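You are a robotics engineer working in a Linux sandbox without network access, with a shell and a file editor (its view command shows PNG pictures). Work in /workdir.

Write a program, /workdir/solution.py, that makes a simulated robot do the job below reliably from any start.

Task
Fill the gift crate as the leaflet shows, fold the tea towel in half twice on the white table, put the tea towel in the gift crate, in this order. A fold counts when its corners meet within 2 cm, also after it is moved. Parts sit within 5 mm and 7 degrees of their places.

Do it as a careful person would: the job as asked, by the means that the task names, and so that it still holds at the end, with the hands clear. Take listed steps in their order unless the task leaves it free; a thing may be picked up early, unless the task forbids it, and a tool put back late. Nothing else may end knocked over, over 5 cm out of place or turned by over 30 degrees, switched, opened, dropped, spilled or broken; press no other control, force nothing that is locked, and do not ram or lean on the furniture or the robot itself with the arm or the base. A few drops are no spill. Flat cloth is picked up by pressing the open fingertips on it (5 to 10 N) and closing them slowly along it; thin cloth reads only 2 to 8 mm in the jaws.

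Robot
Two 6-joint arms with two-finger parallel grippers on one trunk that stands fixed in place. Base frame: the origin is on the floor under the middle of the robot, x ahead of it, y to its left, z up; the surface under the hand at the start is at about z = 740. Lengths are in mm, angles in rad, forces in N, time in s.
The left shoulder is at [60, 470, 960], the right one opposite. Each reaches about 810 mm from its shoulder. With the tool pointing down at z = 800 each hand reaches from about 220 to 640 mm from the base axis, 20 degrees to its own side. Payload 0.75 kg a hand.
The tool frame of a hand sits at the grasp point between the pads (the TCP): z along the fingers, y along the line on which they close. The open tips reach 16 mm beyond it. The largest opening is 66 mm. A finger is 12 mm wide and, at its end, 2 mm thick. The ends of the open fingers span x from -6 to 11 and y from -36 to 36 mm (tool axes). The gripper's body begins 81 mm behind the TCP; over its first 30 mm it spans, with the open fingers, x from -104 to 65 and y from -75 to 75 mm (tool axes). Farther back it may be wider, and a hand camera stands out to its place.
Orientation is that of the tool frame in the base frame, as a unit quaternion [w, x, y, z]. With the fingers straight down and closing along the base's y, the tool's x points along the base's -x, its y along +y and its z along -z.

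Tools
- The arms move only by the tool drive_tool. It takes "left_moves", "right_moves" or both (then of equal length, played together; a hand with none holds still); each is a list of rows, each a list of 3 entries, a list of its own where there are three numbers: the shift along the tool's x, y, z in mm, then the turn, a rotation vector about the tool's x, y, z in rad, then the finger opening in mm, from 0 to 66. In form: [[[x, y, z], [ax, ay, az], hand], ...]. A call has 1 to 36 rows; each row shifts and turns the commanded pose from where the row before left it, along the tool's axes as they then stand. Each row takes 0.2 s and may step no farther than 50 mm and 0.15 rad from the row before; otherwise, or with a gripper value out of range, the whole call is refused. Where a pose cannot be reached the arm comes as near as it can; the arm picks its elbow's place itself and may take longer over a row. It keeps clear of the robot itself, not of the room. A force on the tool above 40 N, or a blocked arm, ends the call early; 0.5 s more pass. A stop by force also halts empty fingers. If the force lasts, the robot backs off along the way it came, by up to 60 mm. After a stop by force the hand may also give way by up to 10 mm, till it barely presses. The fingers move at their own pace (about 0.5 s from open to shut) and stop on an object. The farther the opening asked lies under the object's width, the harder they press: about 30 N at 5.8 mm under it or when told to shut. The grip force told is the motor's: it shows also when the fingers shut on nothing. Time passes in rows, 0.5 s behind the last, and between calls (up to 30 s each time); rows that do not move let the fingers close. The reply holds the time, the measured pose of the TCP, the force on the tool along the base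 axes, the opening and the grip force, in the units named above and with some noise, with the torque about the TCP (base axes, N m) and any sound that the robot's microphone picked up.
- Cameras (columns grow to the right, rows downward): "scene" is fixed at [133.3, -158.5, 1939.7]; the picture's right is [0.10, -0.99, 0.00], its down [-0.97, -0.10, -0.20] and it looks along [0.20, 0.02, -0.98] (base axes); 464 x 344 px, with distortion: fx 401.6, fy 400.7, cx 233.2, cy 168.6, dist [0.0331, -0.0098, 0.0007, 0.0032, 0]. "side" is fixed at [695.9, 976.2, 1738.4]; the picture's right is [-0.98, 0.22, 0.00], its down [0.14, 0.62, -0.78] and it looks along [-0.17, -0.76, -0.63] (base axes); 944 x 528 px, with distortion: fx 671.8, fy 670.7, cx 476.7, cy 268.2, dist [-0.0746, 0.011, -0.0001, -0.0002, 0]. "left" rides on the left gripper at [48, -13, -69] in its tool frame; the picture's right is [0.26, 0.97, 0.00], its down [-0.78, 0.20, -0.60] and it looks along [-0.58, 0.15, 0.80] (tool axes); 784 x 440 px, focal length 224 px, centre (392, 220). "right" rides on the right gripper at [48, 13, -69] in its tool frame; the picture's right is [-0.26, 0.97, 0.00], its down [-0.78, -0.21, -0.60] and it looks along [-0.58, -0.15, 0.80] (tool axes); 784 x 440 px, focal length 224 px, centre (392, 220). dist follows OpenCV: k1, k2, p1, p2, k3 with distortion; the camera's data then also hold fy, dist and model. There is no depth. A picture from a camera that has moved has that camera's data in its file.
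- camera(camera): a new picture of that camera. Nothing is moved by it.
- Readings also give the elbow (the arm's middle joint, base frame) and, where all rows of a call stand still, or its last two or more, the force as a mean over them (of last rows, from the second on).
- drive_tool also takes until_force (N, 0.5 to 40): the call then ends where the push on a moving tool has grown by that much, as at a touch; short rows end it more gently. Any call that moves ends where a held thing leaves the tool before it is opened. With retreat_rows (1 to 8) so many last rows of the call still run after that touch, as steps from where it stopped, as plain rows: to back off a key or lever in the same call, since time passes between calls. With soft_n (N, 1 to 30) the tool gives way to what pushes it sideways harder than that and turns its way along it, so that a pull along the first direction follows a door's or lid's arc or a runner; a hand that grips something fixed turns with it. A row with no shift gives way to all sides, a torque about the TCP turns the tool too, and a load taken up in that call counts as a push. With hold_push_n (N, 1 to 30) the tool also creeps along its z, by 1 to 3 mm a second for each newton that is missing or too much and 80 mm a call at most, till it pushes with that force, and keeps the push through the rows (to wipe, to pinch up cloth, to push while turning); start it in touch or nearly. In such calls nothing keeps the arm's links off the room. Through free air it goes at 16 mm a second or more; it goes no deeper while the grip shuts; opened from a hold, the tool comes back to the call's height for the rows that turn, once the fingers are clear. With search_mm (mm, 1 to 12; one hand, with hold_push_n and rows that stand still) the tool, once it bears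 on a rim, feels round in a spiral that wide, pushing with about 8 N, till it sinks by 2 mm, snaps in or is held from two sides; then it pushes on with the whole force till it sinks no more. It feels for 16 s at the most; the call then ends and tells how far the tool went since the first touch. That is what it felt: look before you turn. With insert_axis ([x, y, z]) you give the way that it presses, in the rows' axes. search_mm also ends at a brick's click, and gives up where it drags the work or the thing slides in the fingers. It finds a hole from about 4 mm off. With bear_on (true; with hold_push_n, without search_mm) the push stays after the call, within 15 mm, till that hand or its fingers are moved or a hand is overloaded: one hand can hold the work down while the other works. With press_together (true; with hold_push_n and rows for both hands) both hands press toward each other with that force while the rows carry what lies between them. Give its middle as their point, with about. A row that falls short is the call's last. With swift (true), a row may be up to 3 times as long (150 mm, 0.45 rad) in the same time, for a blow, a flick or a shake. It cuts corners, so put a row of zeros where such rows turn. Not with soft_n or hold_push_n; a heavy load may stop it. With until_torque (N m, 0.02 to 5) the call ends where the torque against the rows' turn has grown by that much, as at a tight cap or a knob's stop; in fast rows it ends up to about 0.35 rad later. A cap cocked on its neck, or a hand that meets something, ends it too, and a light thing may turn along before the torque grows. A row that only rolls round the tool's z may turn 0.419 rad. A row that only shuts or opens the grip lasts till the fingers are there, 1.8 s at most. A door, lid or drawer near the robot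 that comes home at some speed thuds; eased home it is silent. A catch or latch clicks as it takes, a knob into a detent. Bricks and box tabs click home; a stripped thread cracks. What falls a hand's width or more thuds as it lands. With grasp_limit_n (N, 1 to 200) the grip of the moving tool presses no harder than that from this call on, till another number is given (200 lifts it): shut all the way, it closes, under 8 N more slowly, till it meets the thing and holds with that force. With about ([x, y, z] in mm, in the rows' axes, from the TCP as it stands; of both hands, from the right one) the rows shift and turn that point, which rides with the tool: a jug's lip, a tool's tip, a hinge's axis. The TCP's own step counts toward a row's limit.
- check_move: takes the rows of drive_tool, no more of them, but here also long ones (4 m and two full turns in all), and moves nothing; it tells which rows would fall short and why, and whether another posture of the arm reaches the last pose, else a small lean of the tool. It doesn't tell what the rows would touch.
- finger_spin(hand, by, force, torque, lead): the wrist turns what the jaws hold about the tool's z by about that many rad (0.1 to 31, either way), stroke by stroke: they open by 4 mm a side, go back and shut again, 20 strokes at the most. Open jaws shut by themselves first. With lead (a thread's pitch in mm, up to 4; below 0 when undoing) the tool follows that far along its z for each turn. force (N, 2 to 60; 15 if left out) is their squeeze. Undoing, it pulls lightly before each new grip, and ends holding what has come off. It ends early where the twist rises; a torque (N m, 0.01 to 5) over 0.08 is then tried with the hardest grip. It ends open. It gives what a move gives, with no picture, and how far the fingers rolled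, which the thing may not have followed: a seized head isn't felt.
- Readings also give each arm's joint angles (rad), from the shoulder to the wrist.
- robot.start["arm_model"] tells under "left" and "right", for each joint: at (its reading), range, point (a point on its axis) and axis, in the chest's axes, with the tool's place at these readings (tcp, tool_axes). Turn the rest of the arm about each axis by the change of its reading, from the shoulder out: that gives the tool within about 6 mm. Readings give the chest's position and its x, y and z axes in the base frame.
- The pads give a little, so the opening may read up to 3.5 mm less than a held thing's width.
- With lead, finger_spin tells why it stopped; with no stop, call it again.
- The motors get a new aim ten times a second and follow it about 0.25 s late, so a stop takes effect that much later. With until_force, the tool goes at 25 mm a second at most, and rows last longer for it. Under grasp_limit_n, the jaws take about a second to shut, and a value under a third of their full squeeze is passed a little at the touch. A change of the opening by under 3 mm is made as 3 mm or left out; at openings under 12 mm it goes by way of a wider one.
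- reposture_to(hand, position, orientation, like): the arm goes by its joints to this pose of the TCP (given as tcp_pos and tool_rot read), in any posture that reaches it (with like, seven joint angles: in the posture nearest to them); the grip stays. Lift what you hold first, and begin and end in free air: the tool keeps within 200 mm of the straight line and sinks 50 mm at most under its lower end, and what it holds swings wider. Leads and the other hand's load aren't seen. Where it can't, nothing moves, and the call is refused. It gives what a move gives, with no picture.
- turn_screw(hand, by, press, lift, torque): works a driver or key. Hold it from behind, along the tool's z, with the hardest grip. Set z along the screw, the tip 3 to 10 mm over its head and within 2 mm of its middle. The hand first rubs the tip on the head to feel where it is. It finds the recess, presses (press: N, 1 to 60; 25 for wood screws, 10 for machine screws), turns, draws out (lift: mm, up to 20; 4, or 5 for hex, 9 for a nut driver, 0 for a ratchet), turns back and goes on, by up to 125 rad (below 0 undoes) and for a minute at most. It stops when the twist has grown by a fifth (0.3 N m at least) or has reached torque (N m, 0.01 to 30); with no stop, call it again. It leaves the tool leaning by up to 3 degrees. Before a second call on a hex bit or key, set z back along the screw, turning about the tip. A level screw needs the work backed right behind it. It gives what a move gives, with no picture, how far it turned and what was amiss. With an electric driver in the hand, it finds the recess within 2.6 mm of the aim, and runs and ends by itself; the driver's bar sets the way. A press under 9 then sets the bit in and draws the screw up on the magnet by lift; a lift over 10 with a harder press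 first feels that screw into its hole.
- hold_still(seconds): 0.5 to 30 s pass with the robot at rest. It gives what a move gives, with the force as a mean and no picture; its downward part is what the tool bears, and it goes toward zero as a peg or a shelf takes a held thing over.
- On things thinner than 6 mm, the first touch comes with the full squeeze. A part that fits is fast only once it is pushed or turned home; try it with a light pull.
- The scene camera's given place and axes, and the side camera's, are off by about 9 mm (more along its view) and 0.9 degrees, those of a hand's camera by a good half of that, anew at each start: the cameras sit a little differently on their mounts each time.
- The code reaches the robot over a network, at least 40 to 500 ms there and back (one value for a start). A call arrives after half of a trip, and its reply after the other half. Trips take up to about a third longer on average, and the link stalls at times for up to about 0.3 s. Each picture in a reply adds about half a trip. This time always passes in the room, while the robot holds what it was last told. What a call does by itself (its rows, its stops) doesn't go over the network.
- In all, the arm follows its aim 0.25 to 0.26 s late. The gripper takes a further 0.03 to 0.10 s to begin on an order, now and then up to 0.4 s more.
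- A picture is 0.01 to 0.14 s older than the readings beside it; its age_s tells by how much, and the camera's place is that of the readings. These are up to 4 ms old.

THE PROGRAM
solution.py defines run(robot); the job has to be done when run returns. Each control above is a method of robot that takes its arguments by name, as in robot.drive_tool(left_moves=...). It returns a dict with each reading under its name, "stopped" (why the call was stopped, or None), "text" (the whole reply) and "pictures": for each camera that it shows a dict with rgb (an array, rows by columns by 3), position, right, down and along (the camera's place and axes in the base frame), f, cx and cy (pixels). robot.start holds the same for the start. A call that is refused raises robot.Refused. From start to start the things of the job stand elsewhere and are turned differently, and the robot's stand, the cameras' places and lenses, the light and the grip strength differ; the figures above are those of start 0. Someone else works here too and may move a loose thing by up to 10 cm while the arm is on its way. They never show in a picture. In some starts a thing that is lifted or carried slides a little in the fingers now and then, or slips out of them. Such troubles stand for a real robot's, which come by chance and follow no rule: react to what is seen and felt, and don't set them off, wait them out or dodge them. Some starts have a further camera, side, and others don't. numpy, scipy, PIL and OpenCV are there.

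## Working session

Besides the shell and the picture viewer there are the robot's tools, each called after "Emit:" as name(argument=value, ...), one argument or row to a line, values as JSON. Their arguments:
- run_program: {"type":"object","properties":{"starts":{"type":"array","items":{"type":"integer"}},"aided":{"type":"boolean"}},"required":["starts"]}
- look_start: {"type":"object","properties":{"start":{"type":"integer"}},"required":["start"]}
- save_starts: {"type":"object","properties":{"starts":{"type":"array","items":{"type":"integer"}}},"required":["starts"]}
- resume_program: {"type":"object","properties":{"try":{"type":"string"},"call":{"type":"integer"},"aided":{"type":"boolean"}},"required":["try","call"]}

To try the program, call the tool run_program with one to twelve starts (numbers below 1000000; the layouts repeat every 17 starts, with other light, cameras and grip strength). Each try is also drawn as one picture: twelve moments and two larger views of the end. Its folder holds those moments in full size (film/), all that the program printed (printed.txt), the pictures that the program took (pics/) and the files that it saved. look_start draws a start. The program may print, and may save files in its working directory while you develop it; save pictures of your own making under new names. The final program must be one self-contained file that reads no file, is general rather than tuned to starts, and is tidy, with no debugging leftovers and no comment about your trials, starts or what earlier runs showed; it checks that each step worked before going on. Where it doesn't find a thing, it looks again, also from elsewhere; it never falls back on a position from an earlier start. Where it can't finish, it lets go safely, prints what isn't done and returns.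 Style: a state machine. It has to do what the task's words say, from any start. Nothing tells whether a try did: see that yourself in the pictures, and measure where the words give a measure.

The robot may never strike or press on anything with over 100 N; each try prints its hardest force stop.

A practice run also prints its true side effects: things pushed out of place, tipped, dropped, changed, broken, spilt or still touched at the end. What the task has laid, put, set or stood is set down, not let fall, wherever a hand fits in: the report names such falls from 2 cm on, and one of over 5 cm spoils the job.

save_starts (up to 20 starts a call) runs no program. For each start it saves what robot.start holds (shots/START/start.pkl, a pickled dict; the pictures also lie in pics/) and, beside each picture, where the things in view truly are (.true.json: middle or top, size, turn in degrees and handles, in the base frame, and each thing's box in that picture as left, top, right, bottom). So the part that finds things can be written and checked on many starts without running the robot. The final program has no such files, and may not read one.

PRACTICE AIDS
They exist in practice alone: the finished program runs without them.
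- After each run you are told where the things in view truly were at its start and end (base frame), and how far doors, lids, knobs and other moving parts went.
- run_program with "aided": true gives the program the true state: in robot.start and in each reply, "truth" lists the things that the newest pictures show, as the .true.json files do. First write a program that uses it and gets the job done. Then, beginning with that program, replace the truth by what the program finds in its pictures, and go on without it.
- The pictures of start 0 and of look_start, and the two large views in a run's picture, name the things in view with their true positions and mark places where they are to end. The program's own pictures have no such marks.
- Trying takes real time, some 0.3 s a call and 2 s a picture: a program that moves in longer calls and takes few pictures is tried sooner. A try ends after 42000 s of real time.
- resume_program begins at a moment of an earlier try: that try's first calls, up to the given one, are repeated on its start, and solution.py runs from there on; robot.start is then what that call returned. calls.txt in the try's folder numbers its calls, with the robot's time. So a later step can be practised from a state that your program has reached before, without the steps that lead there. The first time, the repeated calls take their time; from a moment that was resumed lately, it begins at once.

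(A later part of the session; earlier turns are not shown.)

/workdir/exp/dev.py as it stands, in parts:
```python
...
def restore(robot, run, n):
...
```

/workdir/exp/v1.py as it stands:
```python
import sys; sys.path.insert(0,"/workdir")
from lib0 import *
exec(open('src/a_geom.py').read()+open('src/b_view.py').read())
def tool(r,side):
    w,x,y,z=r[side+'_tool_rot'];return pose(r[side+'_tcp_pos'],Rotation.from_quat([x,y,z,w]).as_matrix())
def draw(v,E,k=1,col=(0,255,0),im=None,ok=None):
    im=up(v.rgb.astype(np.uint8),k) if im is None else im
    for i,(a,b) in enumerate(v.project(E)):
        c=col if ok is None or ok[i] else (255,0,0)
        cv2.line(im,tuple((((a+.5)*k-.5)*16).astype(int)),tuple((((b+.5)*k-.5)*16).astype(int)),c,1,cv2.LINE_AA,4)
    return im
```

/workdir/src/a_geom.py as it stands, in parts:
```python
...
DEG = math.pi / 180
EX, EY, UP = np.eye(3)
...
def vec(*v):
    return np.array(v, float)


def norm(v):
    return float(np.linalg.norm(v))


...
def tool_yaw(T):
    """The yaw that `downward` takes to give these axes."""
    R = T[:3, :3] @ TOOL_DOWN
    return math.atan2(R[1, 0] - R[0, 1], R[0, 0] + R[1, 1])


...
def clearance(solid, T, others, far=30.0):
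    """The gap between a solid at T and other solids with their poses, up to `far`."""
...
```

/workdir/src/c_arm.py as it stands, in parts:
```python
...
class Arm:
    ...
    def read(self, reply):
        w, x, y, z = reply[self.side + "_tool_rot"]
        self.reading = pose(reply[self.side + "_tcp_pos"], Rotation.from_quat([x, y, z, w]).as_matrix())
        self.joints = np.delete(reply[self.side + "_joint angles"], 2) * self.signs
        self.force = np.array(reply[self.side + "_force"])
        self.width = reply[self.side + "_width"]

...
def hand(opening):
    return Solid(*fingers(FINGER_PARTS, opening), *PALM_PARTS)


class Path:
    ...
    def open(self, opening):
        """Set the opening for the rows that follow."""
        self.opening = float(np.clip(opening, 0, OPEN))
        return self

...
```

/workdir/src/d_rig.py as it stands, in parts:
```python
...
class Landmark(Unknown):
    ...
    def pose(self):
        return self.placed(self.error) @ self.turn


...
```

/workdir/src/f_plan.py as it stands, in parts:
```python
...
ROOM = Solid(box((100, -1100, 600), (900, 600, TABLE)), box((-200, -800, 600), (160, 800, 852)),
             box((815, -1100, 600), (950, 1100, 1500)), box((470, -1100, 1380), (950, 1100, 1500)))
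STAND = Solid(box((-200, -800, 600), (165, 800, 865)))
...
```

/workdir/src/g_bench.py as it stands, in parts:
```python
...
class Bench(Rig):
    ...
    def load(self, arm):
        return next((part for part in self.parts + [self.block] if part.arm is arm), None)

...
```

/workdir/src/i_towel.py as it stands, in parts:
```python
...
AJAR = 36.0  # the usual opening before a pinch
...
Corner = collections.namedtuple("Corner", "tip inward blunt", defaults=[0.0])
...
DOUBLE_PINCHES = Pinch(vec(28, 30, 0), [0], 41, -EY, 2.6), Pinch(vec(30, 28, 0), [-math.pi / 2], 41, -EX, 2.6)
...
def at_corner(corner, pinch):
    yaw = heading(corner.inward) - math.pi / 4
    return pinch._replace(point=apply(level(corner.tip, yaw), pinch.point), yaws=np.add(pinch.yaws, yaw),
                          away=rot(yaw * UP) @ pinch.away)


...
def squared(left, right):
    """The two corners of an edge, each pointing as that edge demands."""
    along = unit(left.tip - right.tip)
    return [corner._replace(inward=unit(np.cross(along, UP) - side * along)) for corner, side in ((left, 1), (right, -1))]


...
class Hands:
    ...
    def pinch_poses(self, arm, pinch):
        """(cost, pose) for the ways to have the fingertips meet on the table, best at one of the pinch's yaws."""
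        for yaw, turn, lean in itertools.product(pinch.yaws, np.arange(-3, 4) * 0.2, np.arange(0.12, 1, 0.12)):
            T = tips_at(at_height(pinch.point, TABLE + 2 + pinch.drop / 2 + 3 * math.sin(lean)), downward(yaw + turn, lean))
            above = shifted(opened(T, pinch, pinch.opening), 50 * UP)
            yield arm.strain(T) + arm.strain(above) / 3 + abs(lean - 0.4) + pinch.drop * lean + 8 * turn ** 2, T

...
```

View /workdir/tmp/a.png

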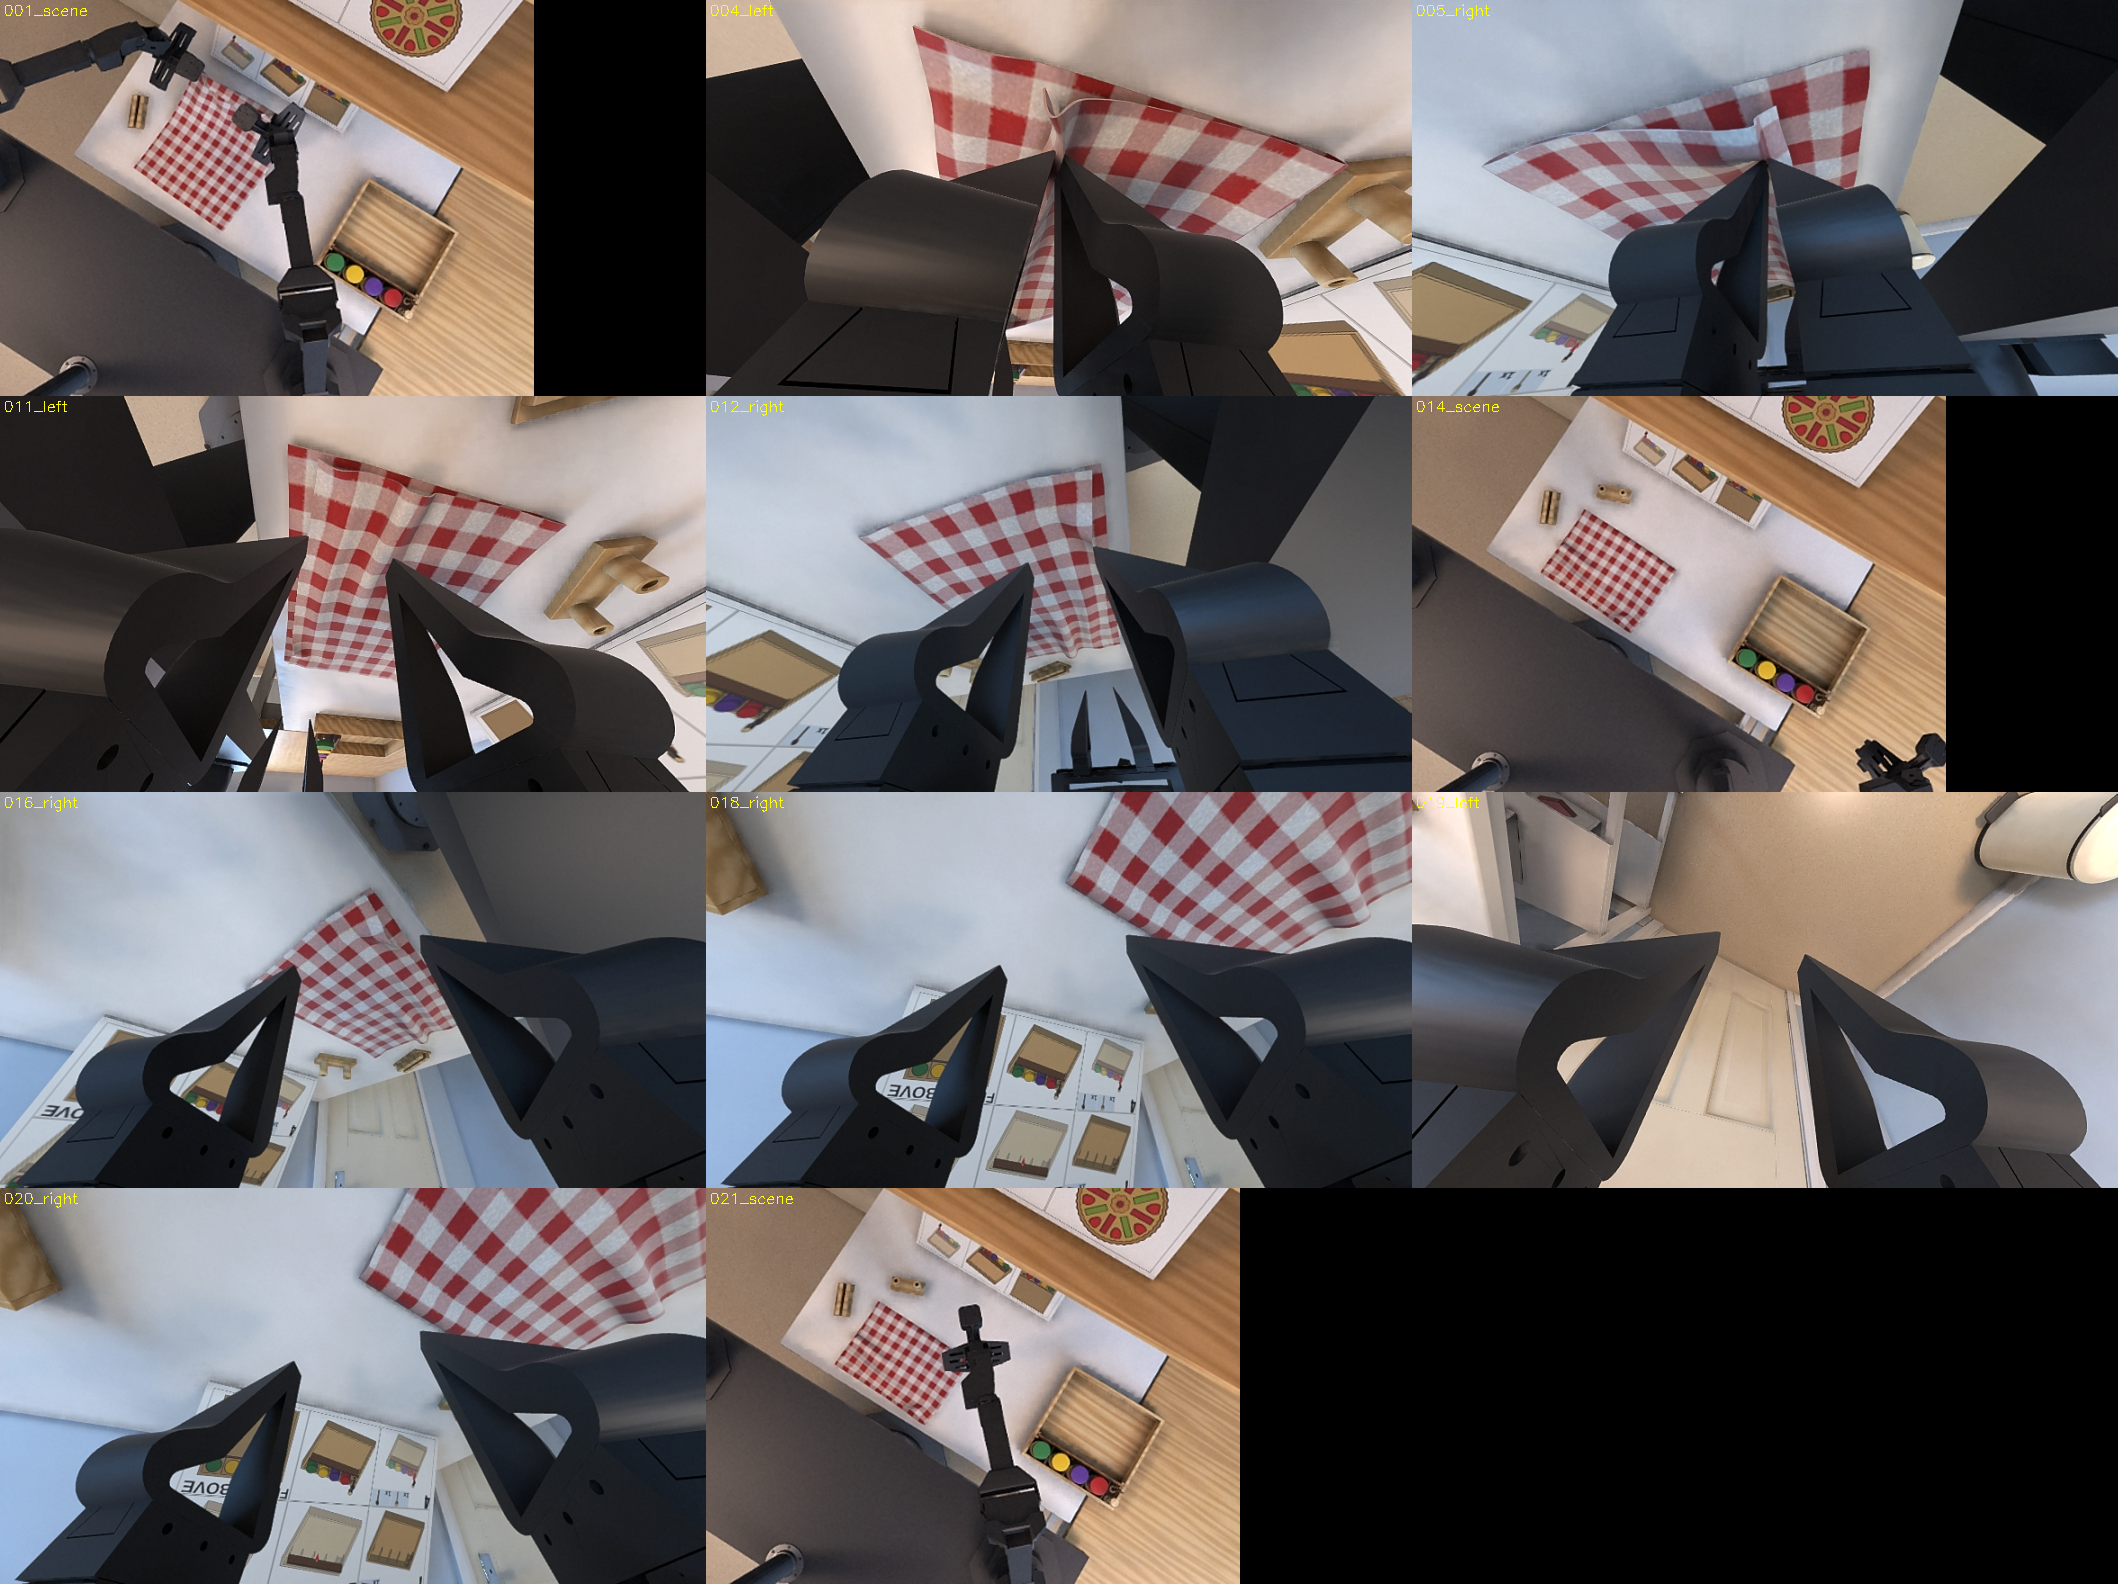

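```bash
cd /workdir && cat tmp/top.py; python3 tmp/top.py 1.6 200 500 -150 230 3 027_start102 4 5 11 12 16 18
```

```text
"top.py k x0 x1 y0 y1 ncols run n n run n ... : rectified top views (x up, y left)"
exec(open('exp/v2.py').read())
k=float(sys.argv[1]);x0,x1,y0,y1,nc=map(int,sys.argv[2:7]);ims=[]
for a in sys.argv[7:]:
    if 'start' in a: run=a;continue
    v=calviews(run,only=[int(a)])[int(a)]
    im=rect(v,vec(0,0,743),-EY,EX,(-y1,-y0),(x0,x1),k,50)
    for i,c in enumerate(v.truth['tea towel']['own_corners'] if 'tea towel' in v.truth else []):
        p=(int((y1-c[1]+2)*k),int((x1-c[0]-3)*k));cv2.circle(im,p,3,(0,0,255),1);cv2.putText(im,str(i),(p[0]+4,p[1]),0,.4,(0,0,255))
    cv2.putText(im,run[:3]+':'+a,(30,25),0,.5,(255,255,0));ims.append(im)
save('tmp/a.png',grid(ims,nc))
```

View /workdir/tmp/a.png

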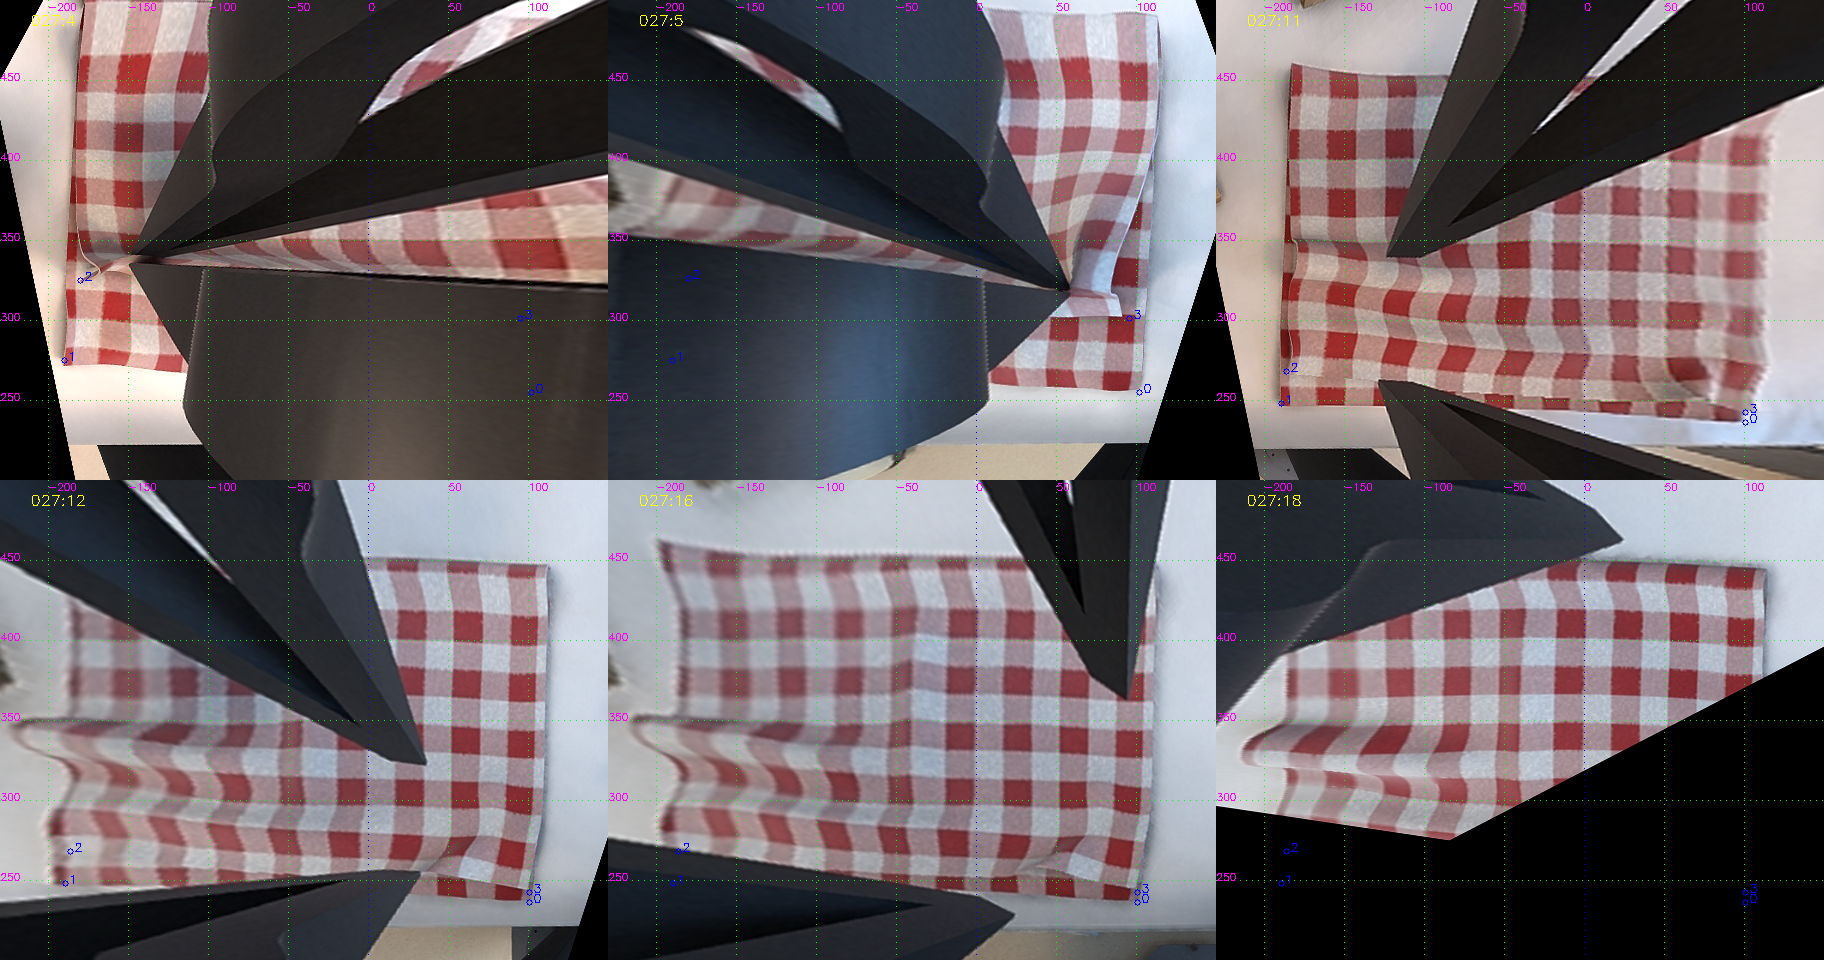

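```bash
cd /workdir && cat > tmp/sz.py <<'E'
import pickle,glob,numpy as np
for fn in sorted(glob.glob('runs/02[1-7]*/log.pkl')):
    f=open(fn,'rb');M=np.zeros(6);t0=None
    while True:
        try: n,name,kw,r,t=pickle.load(f)
        except Exception: break
        for t in r.get('truth') or []:
            if t['name']=='tea towel':
                t0=t;C=np.array(t['own_corners']);M=np.maximum(M,[np.linalg.norm(C[i]-C[j]) for i,j in ((0,3),(1,2),(0,1),(2,3),(0,2),(1,3))])
    print(fn[5:-8],M.round())
print(t0)
E
python3 tmp/sz.py
```

```text
021_start23 [163. 210.  85. 148. 262.  90.]
021_start40 [322. 351. 216. 200. 432. 188.]
021_start57 [299. 359. 210. 289. 447. 180.]
021_start6 [328. 324. 209. 200. 396. 217.]
021_start74 [371. 406. 296. 286. 495. 452.]
021_start91 [335. 322. 146. 195. 423. 238.]
022_start102 [409. 393. 298. 291. 452. 459.]
022_start103 [161. 199.  89. 127. 248.  87.]
022_start104 [390. 385. 292. 291. 483. 465.]
022_start105 [380. 398. 248. 250. 493. 212.]
022_start106 [402. 341. 280. 193. 449. 264.]
022_start107 [152. 187.  96. 142. 245.  74.]
022_start108 [160. 209.  85. 148. 259.  89.]
022_start109 [149. 195.  92. 149. 256.  74.]
022_start110 [389. 377. 294. 293. 485. 467.]
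022_start111 [390. 387. 295. 294. 473. 451.]
022_start113 [155. 206.  89. 119. 266.  94.]
022_start117 [155. 200.  88. 132. 253.  81.]
023_start102 [316. 298. 293. 283. 409. 415.]
024_start102 [321. 301. 295. 298. 412. 417.]
025_start102 [316. 298. 293. 283. 409. 415.]
026_start102 [316. 297. 293. 258. 408. 415.]
027_start102 [316. 298. 293. 288. 409. 415.]
{'name': 'tea towel', 'centre': [343.0, 39.0, 742.0], 'corners': [[233.0, -99.0, 741.0], [440.0, -115.0, 741.0], [451.0, 184.0, 749.0], [245.0, 191.0, 745.0]], 'top_z': 757.0, 'own_corners': [[233.0, -99.0, 741.0], [245.0, 191.0, 745.0], [265.0, 188.0, 746.0], [239.0, -99.0, 745.0]], 'lies_open': 0.51}
```

```bash
cd /workdir && cat src/c_arm.py
```

```text
# --------------------------------------------------------------------------
# The arms: kinematics, shape, and the error between reading and true pose
# --------------------------------------------------------------------------

OPEN = 66.0
TIP = vec(3, 0, 16)  # middle of the fingertips in the tool frame
FLANGE = np.array([[0.0, 0, 1], [0, 1, 0], [-1, 0, 0]])

# One finger in the tool frame, y counted from its pad: straight edges and convex parts.
FINGER_EDGES = [((-2.1, 0.33, 14.7), (-23.6, 6.3, -44.7)), ((7.0, 0.1, 17.95), (-0.2, 0.0, 17.7)),
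                ((14.9, 14.75, -12.0), (8.9, 2.35, 17.2)), ((8.0, 2.2, -21.9), (11.3, 4.2, -39.6)),
                ((11.5, 5.9, -50.95), (2.0, 6.2, -50.75))]
FINGER_PARTS = [
    [(8, 0, 18), (-1, 0, 18), (9, 2, 17), (-1, 2, 17), (15, 15, -12), (-12, 15, -12),
     (19, 4, -37), (20, 24, -37), (-26, 7, -50), (-26, 25, -50)],
    [(x, y, z) for x, z in ((20, -36), (28, -44), (30, -50), (19, -80), (-26, -50), (-26, -80)) for y in (5, 27)]]
# The rest of the hand: rail, housing, camera and wrist.
PALM_PARTS = [box((-32, -75, -111), (24, 75, -81)),
              [(x, y, z) for x, z in ((-104, -97), (-114, -119), (-68, -138), (-32, -134), (-32, -108))
               for y in (-25, 25)],
              box((24, -22, -92), (65, 22, -68)), box((-38, -38, -220), (38, 38, -111))]

# Joint zeros, place and tilt of the arm's foot, and the camera's seat: how far each may be off.
ARM_SPREAD = np.r_[vec(0.8, 0.7, 0.7, 2.5, 1.8, 2.5) * DEG, 7, 7, 7, vec(0.15, 0.15) * DEG,
                   3.5, 3.5, 3.5, vec(0.35, 0.35, 0.35) * DEG]
# How far each joint trails its command, and what a stretched arm adds to that.
FRICTION = vec(2.4, 4.0, 6.6, 3.0, 4.0, 1.8) / 1000
STRETCH_FRICTION = vec(0, 9.7, 0, 0, 0, 0) / 1000
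STRETCH_SAG = vec(0, 17, 11, 0, 0, 0) / 1000


class Arm:
    def __init__(self, side, start):
        model = start["arm_model"][side]
        self.side = side
        self.outward = 1 if side == "left" else -1
        self.signs = vec(-self.outward, 1, 1, -self.outward, 1, -self.outward)
        points = np.array(model["point"])
        self.shoulder = points[1] + start["chest position"]
        self.upper, self.fore = norm(points[3] - points[1]), norm(points[5] - points[3])
        self.length = norm(model["tcp"] - points[5])
        self.limits = np.delete(np.array(model["range"]), 2, 0)
        at = np.delete(model["at"], 2) * self.signs
        elbow = points[3] - points[1]
        self.crook = math.atan2(elbow @ toward(at[0]), elbow[2]) - at[1]
        self.error = np.zeros(len(ARM_SPREAD))
        self.read(start)
        self.seat = inv(self.reading) @ camera_pose(start["pictures"][side])
        self.opening = min(self.width, OPEN)
        self.rest()

    def rest(self):
        """Take it that the arm is told to stay where it is."""
        self.command, self.aim = self.reading, self.solve(self.reading)
        self.trim, self.play = np.zeros(6), np.zeros(6)

    def read(self, reply):
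        w, x, y, z = reply[self.side + "_tool_rot"]
        self.reading = pose(reply[self.side + "_tcp_pos"], Rotation.from_quat([x, y, z, w]).as_matrix())
        self.joints = np.delete(reply[self.side + "_joint angles"], 2) * self.signs
        self.force = np.array(reply[self.side + "_force"])
        self.width = reply[self.side + "_width"]

    def links(self, q):
        """Elbow, wrist and tool pose for joint angles."""
        R = rot(q[0] * UP)
        elbow = self.shoulder + R @ rot((q[1] + self.crook) * EY)[:, 2] * self.upper
        R = R @ rot((q[1] + q[2] - math.pi / 2) * EY)
        wrist = elbow + R[:, 0] * self.fore
        R = R @ rot(q[3] * EX) @ rot(q[4] * EY)
        return elbow, wrist, pose(wrist + R[:, 0] * self.length, R @ rot(q[5] * EX) @ FLANGE)

    def solve(self, T):
        """Joint angles for a tool pose as it is read, or for the nearest one in reach."""
        w = T[:3, 3] - T[:3, 2] * self.length - self.shoulder
        d, rise = min(max(norm(w), 100), self.upper + self.fore - 1), math.asin(w[2] / norm(w))
        lift = rise + math.acos((self.upper ** 2 + d * d - self.fore ** 2) / (2 * self.upper * d))
        pitch = math.acos((self.fore ** 2 + d * d - self.upper ** 2) / (2 * self.fore * d)) - rise
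        M = (rot(heading(w) * UP) @ rot(pitch * EY)).T @ T[:3, :3] @ FLANGE.T
        return vec(heading(w), math.pi / 2 - lift - self.crook, pitch + lift + self.crook,
                   math.atan2(M[1, 0], -M[2, 0]), math.acos(min(1, M[0, 0])), math.atan2(M[0, 1], M[0, 2]))

    def foot(self, error):
        return pose(self.shoulder) @ twist(np.r_[error[6:11], 0]) @ pose(-self.shoulder)

    def deviation(self, q, error):
        """The motion that takes the pose read at these joint angles to the true one."""
        return self.foot(error) @ self.links(q + error[:6])[2] @ inv(self.links(q)[2])

    def joints_for(self, T):
        """The joint readings with which the tool is truly at T."""
        return self.solve(inv(self.foot(self.error)) @ T) - self.error[:6]

    def pose_at(self, q):
        return self.foot(self.error) @ self.links(q + self.error[:6])[2]

    def strain(self, T):
        """How awkward it is to hold the tool at T; infinite where it is out of easy reach."""
        spare = self.upper + self.fore - norm(T[:3, 3] - T[:3, 2] * self.length - self.shoulder - self.error[6:9])
        if not 8 < spare < 470:
            return math.inf
        q = self.joints_for(T)
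        if q[4] < 0.22 or (q < self.limits[:, 0] + 0.04).any() or (q > self.limits[:, 1] - 0.04).any():
            return math.inf
        return 3 * ramp(spare, 90, 8) ** 2 + 2 * ramp(q[4], 0.7, 0.22) ** 2 + (q[3] / 2) ** 2 + (q[5] / 3) ** 4

    def between(self, A, B, step, eased=False):
        """Poses after A up to B, about `step` mm apart, with the joints turning evenly and no hump on the way."""
        q0, q1 = self.joints_for(A), self.joints_for(B)

        def at(s):
            T = self.pose_at(q0 + (q1 - q0) * s)
            return shifted(T, (A[2, 3] + (B[2, 3] - A[2, 3]) * s - T[2, 3]) * UP)
        track = [at(s) for s in np.linspace(0, 1, 7)]
        effort = 6 * max(max(norm(g[:3]), 300 * norm(g[3:])) for g in map(gap, track, track[1:]))
        pace = np.ones(math.ceil(effort / step + 0.01))
        pace = np.r_[0.4, pace, 0.4] if eased else pace
        return [at(s) for s in pace.cumsum() / pace.sum()]

    @property
    def pose(self):
        return self.deviation(self.joints, self.error) @ self.reading

    @property
    def goal(self):
        """The true pose that the arm was last sent to."""
        return self.pose_at(self.aim)

    @property
    def camera(self):
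        return nudged(self.seat, self.error[11:])

    def parts(self):
        """Convex parts of the whole arm as it stands."""
        elbow, wrist, _ = self.links(self.joints)
        cube, T = box((-36,) * 3, (36,) * 3), self.pose
        return ([apply(T, part) for part in fingers(FINGER_PARTS, self.width) + PALM_PARTS]
                + [np.vstack([elbow + cube, end + cube]) for end in (wrist, self.shoulder)])


def fingers(shapes, width):
    """Shapes of one finger, placed for both fingers at an opening."""
    return [(np.array(shape) + EY * width / 2) * (1, side, 1) for side in (-1, 1) for shape in shapes]


@functools.lru_cache(None)
def hand(opening):
    return Solid(*fingers(FINGER_PARTS, opening), *PALM_PARTS)


class Path:
    """Rows for one arm, given as true poses. Each joint is led by as much as its friction holds it back."""

    def __init__(self, arm):
        self.arm, self.rows = arm, []
        self.end, self.opening = arm.goal, arm.opening
        self.trim, self.play, self.wanted = arm.trim, arm.play, arm.aim + arm.trim

    def add(self, T):
        arm = self.arm
        aim = arm.joints_for(T)
        self.play = np.clip(self.play + (aim + self.trim - self.wanted) / 0.0008, -1, 1)
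        self.end, self.wanted = T, aim + self.trim
        stretch = norm((T[:3, 3] - 100 * T[:3, 2] - arm.shoulder)[:2]) / 500
        lead = self.play * (FRICTION + stretch * STRETCH_FRICTION) - stretch * STRETCH_SAG
        self.rows.append((arm.links(self.wanted + lead)[2], self.opening, aim, self.trim, self.play))
        return self

    def correct(self, gain=1.0, height=True):
        """Make up for what the arm stands off its goal; with height false, only sideways."""
        arm = self.arm
        goal = arm.goal if height else pose(at_height(arm.goal[:3, 3], arm.pose[2, 3]), arm.goal[:3, :3])
        self.trim = np.clip(self.trim + gain * (arm.joints_for(goal) - arm.joints_for(arm.pose)), -0.05, 0.05)
        return self

    def open(self, opening):
        """Set the opening for the rows that follow."""
        self.opening = float(np.clip(opening, 0, OPEN))
        return self

    def wait(self, rows):
        for _ in range(rows):
            self.add(self.end)
        return self

    def line(self, T, step=40.0, rows=None):
        """Straight to T, at most `step` mm a row. A correction fades on the way."""
        first, way = self.end, gap(self.end, T)
        rows = rows or math.ceil(max(norm(way[:3]) / step, norm(way[3:]) / min(0.13, step / 150), 1))
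        for i in range(rows):
            self.trim = self.trim * (1 - 0.8 * ramp(norm(way[:3]), 70, 130)) ** (1 / rows)
            self.add(nudged(first, way * (i + 1) / rows))
        return self

    def glide(self, T, point, rows):
        """To T with a point of the tool going straight, and the joints turning about evenly."""
        q0, q1, begin, end = *map(self.arm.joints_for, (self.end, T)), apply(self.end, point), apply(T, point)
        for s in np.arange(1, rows + 1) / rows:
            turned = self.arm.pose_at(q0 + (q1 - q0) * s)
            self.trim = self.trim * (1 - 0.8 * ramp(norm(end - begin), 70, 130)) ** (1 / rows)
            self.add(shifted(turned, begin + (end - begin) * s - apply(turned, point)))
        return self

    def by(self, d, step=40.0):
        return self.line(shifted(self.end, d), step)

    def swing(self, T, step=100.0):
        """To T with all joints turning evenly."""
        track, trim = self.arm.between(self.end, T, step, eased=True), self.trim
        for i, place in enumerate(track, 1):
            self.trim = trim * (1 - i / len(track))
            self.add(place)
        return self
```

```bash
cd /workdir && cat src/a_geom.py | sed -n 1,177p; sed -n 95,208p src/d_rig.py
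```

```text
import collections
import contextlib
import copy
import enum
import functools
import itertools
import math
import re

import cv2
import numpy as np
from scipy import ndimage
from scipy.optimize import least_squares
from scipy.spatial import ConvexHull
from scipy.spatial.transform import Rotation

cv2.setNumThreads(1)

# --------------------------------------------------------------------------
# Geometry. Poses are 4x4 matrices, lengths mm, angles rad.
# --------------------------------------------------------------------------

DEG = math.pi / 180
EX, EY, UP = np.eye(3)
TOOL_DOWN = np.diag([-1.0, 1.0, -1.0])


def vec(*v):
    return np.array(v, float)


def norm(v):
    return float(np.linalg.norm(v))


def unit(v):
    v = np.asarray(v, float)
    return v / (np.linalg.norm(v, axis=-1, keepdims=True) + 1e-12)


def wrap(angle, period=2 * math.pi):
    return (angle + period / 2) % period - period / 2


def ramp(x, zero, one):
    return np.clip((x - zero) / (one - zero), 0, 1)


def heading(v):
    return math.atan2(v[1], v[0])


def toward(angle):
    return vec(math.cos(angle), math.sin(angle), 0)


def at_height(p, z):
    return vec(p[0], p[1], z)


def rot(v):
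    return cv2.Rodrigues(np.asarray(v, float))[0]


def rotvec(R):
    return Rotation.from_matrix(R).as_rotvec()


def pose(p=(0, 0, 0), R=np.eye(3)):
    T = np.eye(4)
    T[:3, :3], T[:3, 3] = R, p
    return T


def level(p, yaw=0.0):
    return pose(p, rot(yaw * UP))


def twist(x):
    return pose(x[:3], rot(x[3:6]))


def inv(T):
    return pose(-T[:3, :3].T @ T[:3, 3], T[:3, :3].T)


def apply(T, points):
    return np.asarray(points, float) @ T[:3, :3].T + T[:3, 3]


def shifted(T, d):
    return pose(T[:3, 3] + d, T[:3, :3])


def nudged(T, x):
    """T shifted by x[:3] and turned about its own origin by x[3:], both in base axes."""
    return pose(T[:3, 3] + x[:3], rot(x[3:6]) @ T[:3, :3])


def gap(A, B):
    """The nudge that takes A to B."""
    return np.r_[B[:3, 3] - A[:3, 3], rotvec(B[:3, :3] @ A[:3, :3].T)]


def downward(yaw, lean=0.0, lean_to=None):
    """Tool axes: fingers down, camera looking toward yaw, tips leaning toward lean_to."""
    lean_to = yaw if lean_to is None else lean_to
    return rot(-lean * toward(lean_to + math.pi / 2)) @ rot(yaw * UP) @ TOOL_DOWN


def tool_yaw(T):
    """The yaw that `downward` takes to give these axes."""
    R = T[:3, :3] @ TOOL_DOWN
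    return math.atan2(R[1, 0] - R[0, 1], R[0, 0] + R[1, 1])


def box(lo, hi):
    return np.array(list(itertools.product(*zip(lo, hi))), float)


def cylinder(radius, low, high, sides=16):
    ring = [radius * (1 + 3.3 / sides ** 2) * toward(2 * math.pi * i / sides) for i in range(sides)]
    return np.array([p + z * UP for z in (low, high) for p in ring])


def ellipsoid(radii, height):
    rings = [cylinder(math.cos(a), math.sin(a), -math.sin(a), 12) for a in vec(11, 33, 55, 77) * DEG]
    return np.vstack(rings) * radii + height * UP


def pieces(a, b, length):
    """The line from a to b cut into short edges, as an array (n, 2, 3)."""
    a, b = np.asarray(a, float), np.asarray(b, float)
    p = np.linspace(a, b, max(1, round(norm(b - a) / length)) + 1)
    return np.stack([p[:-1], p[1:]], 1)


class Solid:
    """Convex parts, each given by its corners."""

    def __init__(self, *parts):
        self.parts = [np.asarray(part, float) for part in parts]
        self.planes, self.ridges, self.flanks = [], [], []
        for part in self.parts:
            hull = ConvexHull(part)
            bends = [(i, j, k) for (i, k), j in np.ndenumerate(hull.neighbors)
                     if i < j and hull.equations[i, :3] @ hull.equations[j, :3] < 0.9999]
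            self.planes.append(np.unique(hull.equations.round(4), axis=0))
            self.ridges.append(np.array([part[np.delete(hull.simplices[i], k)] for i, _, k in bends]))
            self.flanks.append(np.array([hull.equations[[i, j]] for i, j, _ in bends]))
        points = np.vstack(self.parts + [pieces(a, b, max(9, norm(b - a) / 30))[:, 0] for a, b in np.concatenate(self.ridges)])
        self.points = points[np.unique((points / 4).round(), axis=0, return_index=True)[1]]
        self.low, self.high = points.min(0), points.max(0)

    def silhouette(self, index, eye):
        """The edges that bound a part as seen from the eye, each with the part on its left."""
        facing = self.flanks[index] @ np.r_[eye, 1] > 0
        edges = self.ridges[index][facing[:, 0] != facing[:, 1]]
        side = np.cross(edges[:, 0] - eye, edges[:, 1] - eye) @ (self.parts[index].mean(0) - eye)
        return np.where(side[:, None, None] < 0, edges, edges[:, ::-1])

    def distance(self, points, far):
        """How near some points come, up to `far`; below zero where they are inside."""
        points = points[((points > self.low - abs(far)) & (points < self.high + abs(far))).all(1)]
        if not len(points):
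            return far
        return min(far, *((planes[:, :3] @ points.T + planes[:, 3:]).max(0).min() for planes in self.planes))


def clearance(solid, T, others, far=30.0):
    """The gap between a solid at T and other solids with their poses, up to `far`."""
    for other, place in others:
        relative = inv(place) @ T
        points = apply(relative, solid.points)
        if (points.min(0) < other.high + abs(far)).all() and (points.max(0) > other.low - abs(far)).all():
            far = solid.distance(apply(inv(relative), other.points), other.distance(points, far))
    return far
            self.survey.register(arm, ARM_SPREAD)
            self.anchor(arm)
            self.seat_camera(self.view(arm, robot.start["pictures"][arm.side]), 1.0)

    def anchor(self, arm):
        """The fingertips lie within some millimetres of where they are read."""
        q, tip = arm.joints, arm.reading[:3, 3]
        self.survey.add([arm], lambda error: (apply(arm.deviation(q, error), tip) - tip) / 5)

    def seat_camera(self, view, scale=0.3):
        """Learn from the fingers in a picture how the hand's camera sits."""
        arm = view.arm
        seat = arm.camera
        outline = np.concatenate([pieces(a, b, 5) for a, b in FINGER_EDGES])
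        one, other = fingers([outline], arm.width)
        edges = np.concatenate([one, other[:, ::-1]])
        fit = EdgeFit(View(view.picture, seat), lambda x: apply(seat @ inv(nudged(seat, x)), edges),
                      LIGHTER, ARM_SPREAD[11:] * scale, contrast=0.1)
        if fit.share > 0.5:
            found = nudged(seat, fit.x)
            scaled = whitener(3 * fit.info, 10 * ARM_SPREAD[11:], np.diag(0.03 * ARM_SPREAD[11:]))
            self.survey.add([arm], lambda error: scaled @ gap(found, nudged(arm.seat, error[11:])))

    def view(self, arm, picture, alone=False):
        view = View(picture, tints=self.tints[arm])
        told = view.T
        view.arm, view.picture = arm, picture
        if arm is None:
            view.owner, view.placed = self.scene, lambda error: nudged(told, error)
        else:
            q, reading = arm.joints, told @ inv(arm.seat)
            view.owner = arm
            view.placed = lambda error: arm.deviation(q, error) @ reading @ nudged(arm.seat, error[11:])
            arm.reading = reading
        view.T = view.placed(view.owner.error)
        for other in [arm] if alone else self.arms:
            view.hidden |= view.cover(other.parts()[:4 if other is arm else None], 1 if arm is None else 2)
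        return view

    def look(self, arm=None, alone=False):
        """A new picture from an arm's camera, or from the scene camera; `alone` if the other arm hides nothing."""
        name = "scene" if arm is None else arm.side
        return self.view(arm, self.robot.camera(camera=name)["pictures"][name], alone)

    def sighted(self, view, mark, fit):
        """Tell the survey that a rigid fit in this view shows the landmark."""
        blur = np.r_[(fit.pose[:3, 3] - view.eye) * 0.8 / fit.size, 0, 0, 0]
        scaled = whitener(fit.info, np.r_[50, 50, 50, 0.3, 0.3, 0.3], np.vstack([np.diag(SIGHTING_NOISE), blur]))
        quarters = round(heading((inv(mark.first) @ fit.pose)[:3, 0]) / (math.pi / 2))
        before, after = inv(fit.pivot) @ view.T, level((0, 0, 0), quarters * math.pi / 2) @ inv(fit.pose) @ fit.pivot
        placed = view.placed

        def residual(camera_error, mark_error):
            return scaled @ gap(np.eye(4), before @ inv(placed(camera_error)) @ mark.placed(mark_error) @ after)
        self.survey.add([view.owner, mark], residual)
        corrected = view.placed(view.owner.error)
        fit.pose, view.T = corrected @ inv(view.T) @ fit.pose, corrected

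    def run(self, *paths, **options):
        """Play paths together. Returns None, or why they were stopped; the paths then keep the rows that are left."""
        paths = [path for path in paths if path.rows]
        total = max((len(path.rows) for path in paths), default=0)
        for first in range(0, total, 36):
            moves, swift = {}, False
            for path in paths:
                arm, rows = path.arm, []
                for i in range(first, min(first + 36, total)):
                    before = arm.command
                    arm.command, arm.opening, arm.aim, arm.trim, arm.play = path.rows[min(i, len(path.rows) - 1)]
                    step = inv(before) @ arm.command
                    shift, turn = step[:3, 3], rotvec(step[:3, :3])
                    swift |= norm(shift) > 49.9 or norm(turn) > 0.149
                    rows.append([np.round(shift, 4).tolist(), np.round(turn, 6).tolist(), arm.opening])
                moves[arm.side + "_moves"] = rows
            reply = self.robot.drive_tool(**moves, **options, **({"swift": True} if swift else {}))
            for arm in self.arms:
                arm.read(reply)
            if reply["stopped"]:
                dbg('STOP', reply["stopped"])  # DEV
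                row = re.search(r"row (\d+)", reply["stopped"])
                for path in paths:
                    path.arm.rest()
                    path.rows = path.rows[first + (int(row[1]) - 1 if row else 36):] or path.rows[-1:]
                return reply["stopped"]
            if "out of reach" in reply["text"]:
                dbg('STOP', re.search(".*out of reach.*", reply["text"])[0])  # DEV
                for path in paths:
                    self.align(path.arm)
                if any(norm(gap(path.end, path.arm.pose)[:3]) > 20 for path in paths):
                    return "it is out of reach"
        return None

    def align(self, arm):
        """Send the arm to where it is by an absolute pose, so that its commanded pose is known."""
        x, y, z, w = Rotation.from_matrix(arm.reading[:3, :3]).as_quat()
        like = np.insert(arm.joints * arm.signs, 2, 0)
        reply = self.robot.reposture_to(hand=arm.side, position=arm.reading[:3, 3].tolist(),
                                        orientation=[w, x, y, z], like=like.tolist())
        arm.rest()
        arm.read(reply)

    def settle(self, *arms, within=1.5, tries=2):
        """Make up for sag and friction until the arms stand at their goals."""
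        for _ in range(tries):
            dbg('   off', *[g6(gap(arm.goal, arm.pose)) for arm in arms])  # DEV
            astray = [arm for arm in arms if norm(gap(arm.pose, arm.goal) * (1, 1, 0.5, 50, 50, 100)) > within]
            if not astray:
                return
            self.move(*(Path(arm).correct().wait(1) for arm in astray))

    def move(self, *paths, **options):
        stopped = self.run(*paths, **options)
        if stopped:
            raise Trouble(stopped)
```

```bash
cd /workdir && cat exp/v2.py && cat > tmp/turn.py <<'E'
exec(open('exp/v2.py').read()); exec(open('exp/dev.py').read())
import pickle as _pk
def dbg(*a): print(*a)
class RB:
    Refused=Exception
r=RB();r.start=load(0)[0]
job=restore(r,'027_start102',14);f=job.folder;b=job.bench
ends=squared(Corner(vec(236,-103,740),EX),Corner(vec(445,-113,740),EX))
for arm,c,p in zip(b.arms,ends,DOUBLE_PINCHES):
    P=at_corner(c,p);print(arm.side,P)
    o=sorted([x for x in f.pinch_poses(arm,P) if x[0]<99],key=lambda x:x[0])
    for cost,T in o[:60]: print('  ',round(cost,1),round(tool_yaw(T)/DEG),round(math.acos(-T[2,2])/DEG),round(clearance(hand(AJAR),T,[(STAND,pose())])),round(clearance(hand(AJAR),T,[(ROOM,pose(-20*UP))])),end=';')
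    print()
E
python3 tmp/turn.py; grep -n "STAND\b" src/*.py | head -4
```

```text
import sys; sys.path.insert(0,"/workdir")
from lib0 import *
for _f in sorted(glob.glob('src/*.py')): exec(compile(open(_f).read(),_f,'exec'))
exec('def tool'+open('exp/v1.py').read().split('def tool')[1])
def g6(g): return np.r_[g[:3], g[3:] / DEG].round(1)
def calviews(d,final=True,only=None):
    "dict n -> calibrated View (with .cam .tool .truth .read)"
    C=pickle.load(open(f'runs/{d}/views.pkl','rb'));out={};th={}
    for n,name,kw,r,t in runlog(d):
        if 'left_tcp_pos' in r:last=r
        for t in r.get('truth') or []: th[t['name']+('_top' if 'top' in t else '')]=t
        if n in C and (only is None or n in only):
            (c,p),=r['pictures'].items();p=dict(p,rgb=rd(f'runs/{d}/'+p['rgb']));v=View(p,C[n][0 if final else 1]);v.picture=p
            v.hidden=np.unpackbits(C[n][2])[:v.hidden.size].reshape(v.hidden.shape)*255;v.cam=c;v.arm=None if c=='scene' else c;v.tool=C[n][3];v.truth=dict(th);v.rd=last;v.n=n;out[n]=v
    return out
def tpose(t,z=740): return pose(at_height(t['centre'],z),rot(t['yaw']*DEG*UP))
def bright(im): return np.clip(im*min(2.5,200/np.percentile(im,90)),0,255).astype(np.uint8)
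def rect(v,o,u,w,ur,wr,k,g=10,gamma=1):
    a,b=np.meshgrid(np.arange(ur[0],ur[1],1/k),np.arange(wr[1],wr[0],-1/k))
    px=v.project(o+a[...,None]*u+b[...,None]*w).astype(np.float32)
    im=bright(255*(np.maximum(cv2.remap(v.rgb,px,None,cv2.INTER_CUBIC),0)/255)**gamma)
    for x in range(int(np.ceil(ur[0]/g))*g,ur[1],g): im[::6,int((x-ur[0])*k)]=(0,255,0) if x else (0,0,255); cv2.putText(im,str(x),(int((x-ur[0])*k),10),0,.33,(255,0,255))
    for y in range(int(np.ceil(wr[0]/g+.01))*g,wr[1],g): im[int((wr[1]-y)*k),::6]=(0,255,0); cv2.putText(im,str(y),(0,int((wr[1]-y)*k)),0,.33,(255,0,255))
    return im
left Pinch(point=array([265.4 , -74.37, 740.  ]), yaws=array([-0.05]), opening=41, away=array([-0.05, -1.  ,  0.  ]), drop=2.6)
   2.3 -14 28 -3 2;   2.4 -14 21 6 11;   2.6 -14 34 -13 -5;   2.8 -26 21 8 10;   2.8 -3 21 8 12;   2.8 -3 28 -1 4;   2.8 -14 14 16 21;   2.9 -26 28 -1 5;   3.0 -14 41 -30 -11;   3.1 -3 34 -14 -4;   3.3 -26 14 18 23;   3.3 -26 34 -13 -2;   3.4 -3 41 -23 -10;   3.6 -14 48 -39 -18;   3.9 -3 48 -37 -18;   3.9 -26 41 -23 -8;   4.1 -37 21 7 14;   4.2 -14 55 -50 -29;   4.2 -26 7 27 22;   4.3 -37 28 -3 9;   4.4 -3 55 -50 -27;   4.5 -37 14 14 23;   4.6 -26 48 -38 -18;   5.0 -37 34 -13 1;   5.3 -26 55 -50 -27;   5.6 -37 7 30 22;   5.8 -37 41 -22 -9;   6.6 -37 48 -36 -18;   7.3 -37 55 -45 -27;
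right Pinch(point=array([418.47, -81.7 , 740.  ]), yaws=array([-0.05]), opening=41, away=array([-0.05, -1.  ,  0.  ]), drop=2.6)
   0.6 -3 7 30 22;   0.8 -3 14 30 23;   0.9 9 7 30 22;   1.0 -14 7 30 22;   1.1 -3 21 30 23;   1.1 9 14 30 23;   1.2 -14 14 30 23;   1.4 9 21 30 23;   1.4 -14 21 30 23;   1.6 -3 28 30 23;   1.9 20 7 30 22;   1.9 -14 28 30 23;   1.9 9 28 30 23;   2.0 -26 7 30 22;   2.1 20 14 30 23;   2.2 -3 34 30 24;   2.2 -26 14 30 23;   2.4 20 21 30 23;   2.4 -26 21 30 23;   2.5 -14 34 30 24;   2.7 9 34 30 24;   2.9 -3 41 30 24;   2.9 -26 28 30 23;   3.1 -14 41 30 24;   3.2 20 28 30 23;   3.4 -26 34 30 24;   3.4 9 41 30 24;   3.5 32 7 30 22;   3.6 -3 48 30 24;   3.7 32 14 30 23;   3.7 -37 7 30 22;   3.7 -14 48 30 24;   3.9 -37 14 30 23;   4.0 -26 41 30 24;   4.0 32 21 30 23;   4.2 9 48 30 24;   4.2 -37 21 30 23;   4.3 -3 55 30 25;   4.3 -14 55 30 25;   4.4 20 34 30 24;   4.6 -26 48 30 24;   4.7 -37 28 30 23;   5.0 9 55 30 25;   5.1 -26 55 30 25;   5.2 -37 34 30 24;   5.3 32 28 30 23;   5.3 20 41 30 24;   5.9 -37 41 30 24;   6.0 20 48 30 24;   6.5 -37 48 30 24;   6.6 20 55 30 25;   7.1 32 34 30 24;   7.2 -37 55 30 25;   9.0 32 48 30 24;   9.3 32 55 30 25;
src/f_plan.py:64:STAND = Solid(box((-200, -800, 600), (165, 800, 865)))
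src/i_towel.py:109:        obstacles = [(ROOM, pose(-20 * UP)), (STAND, pose())] + self.bench.things()
```

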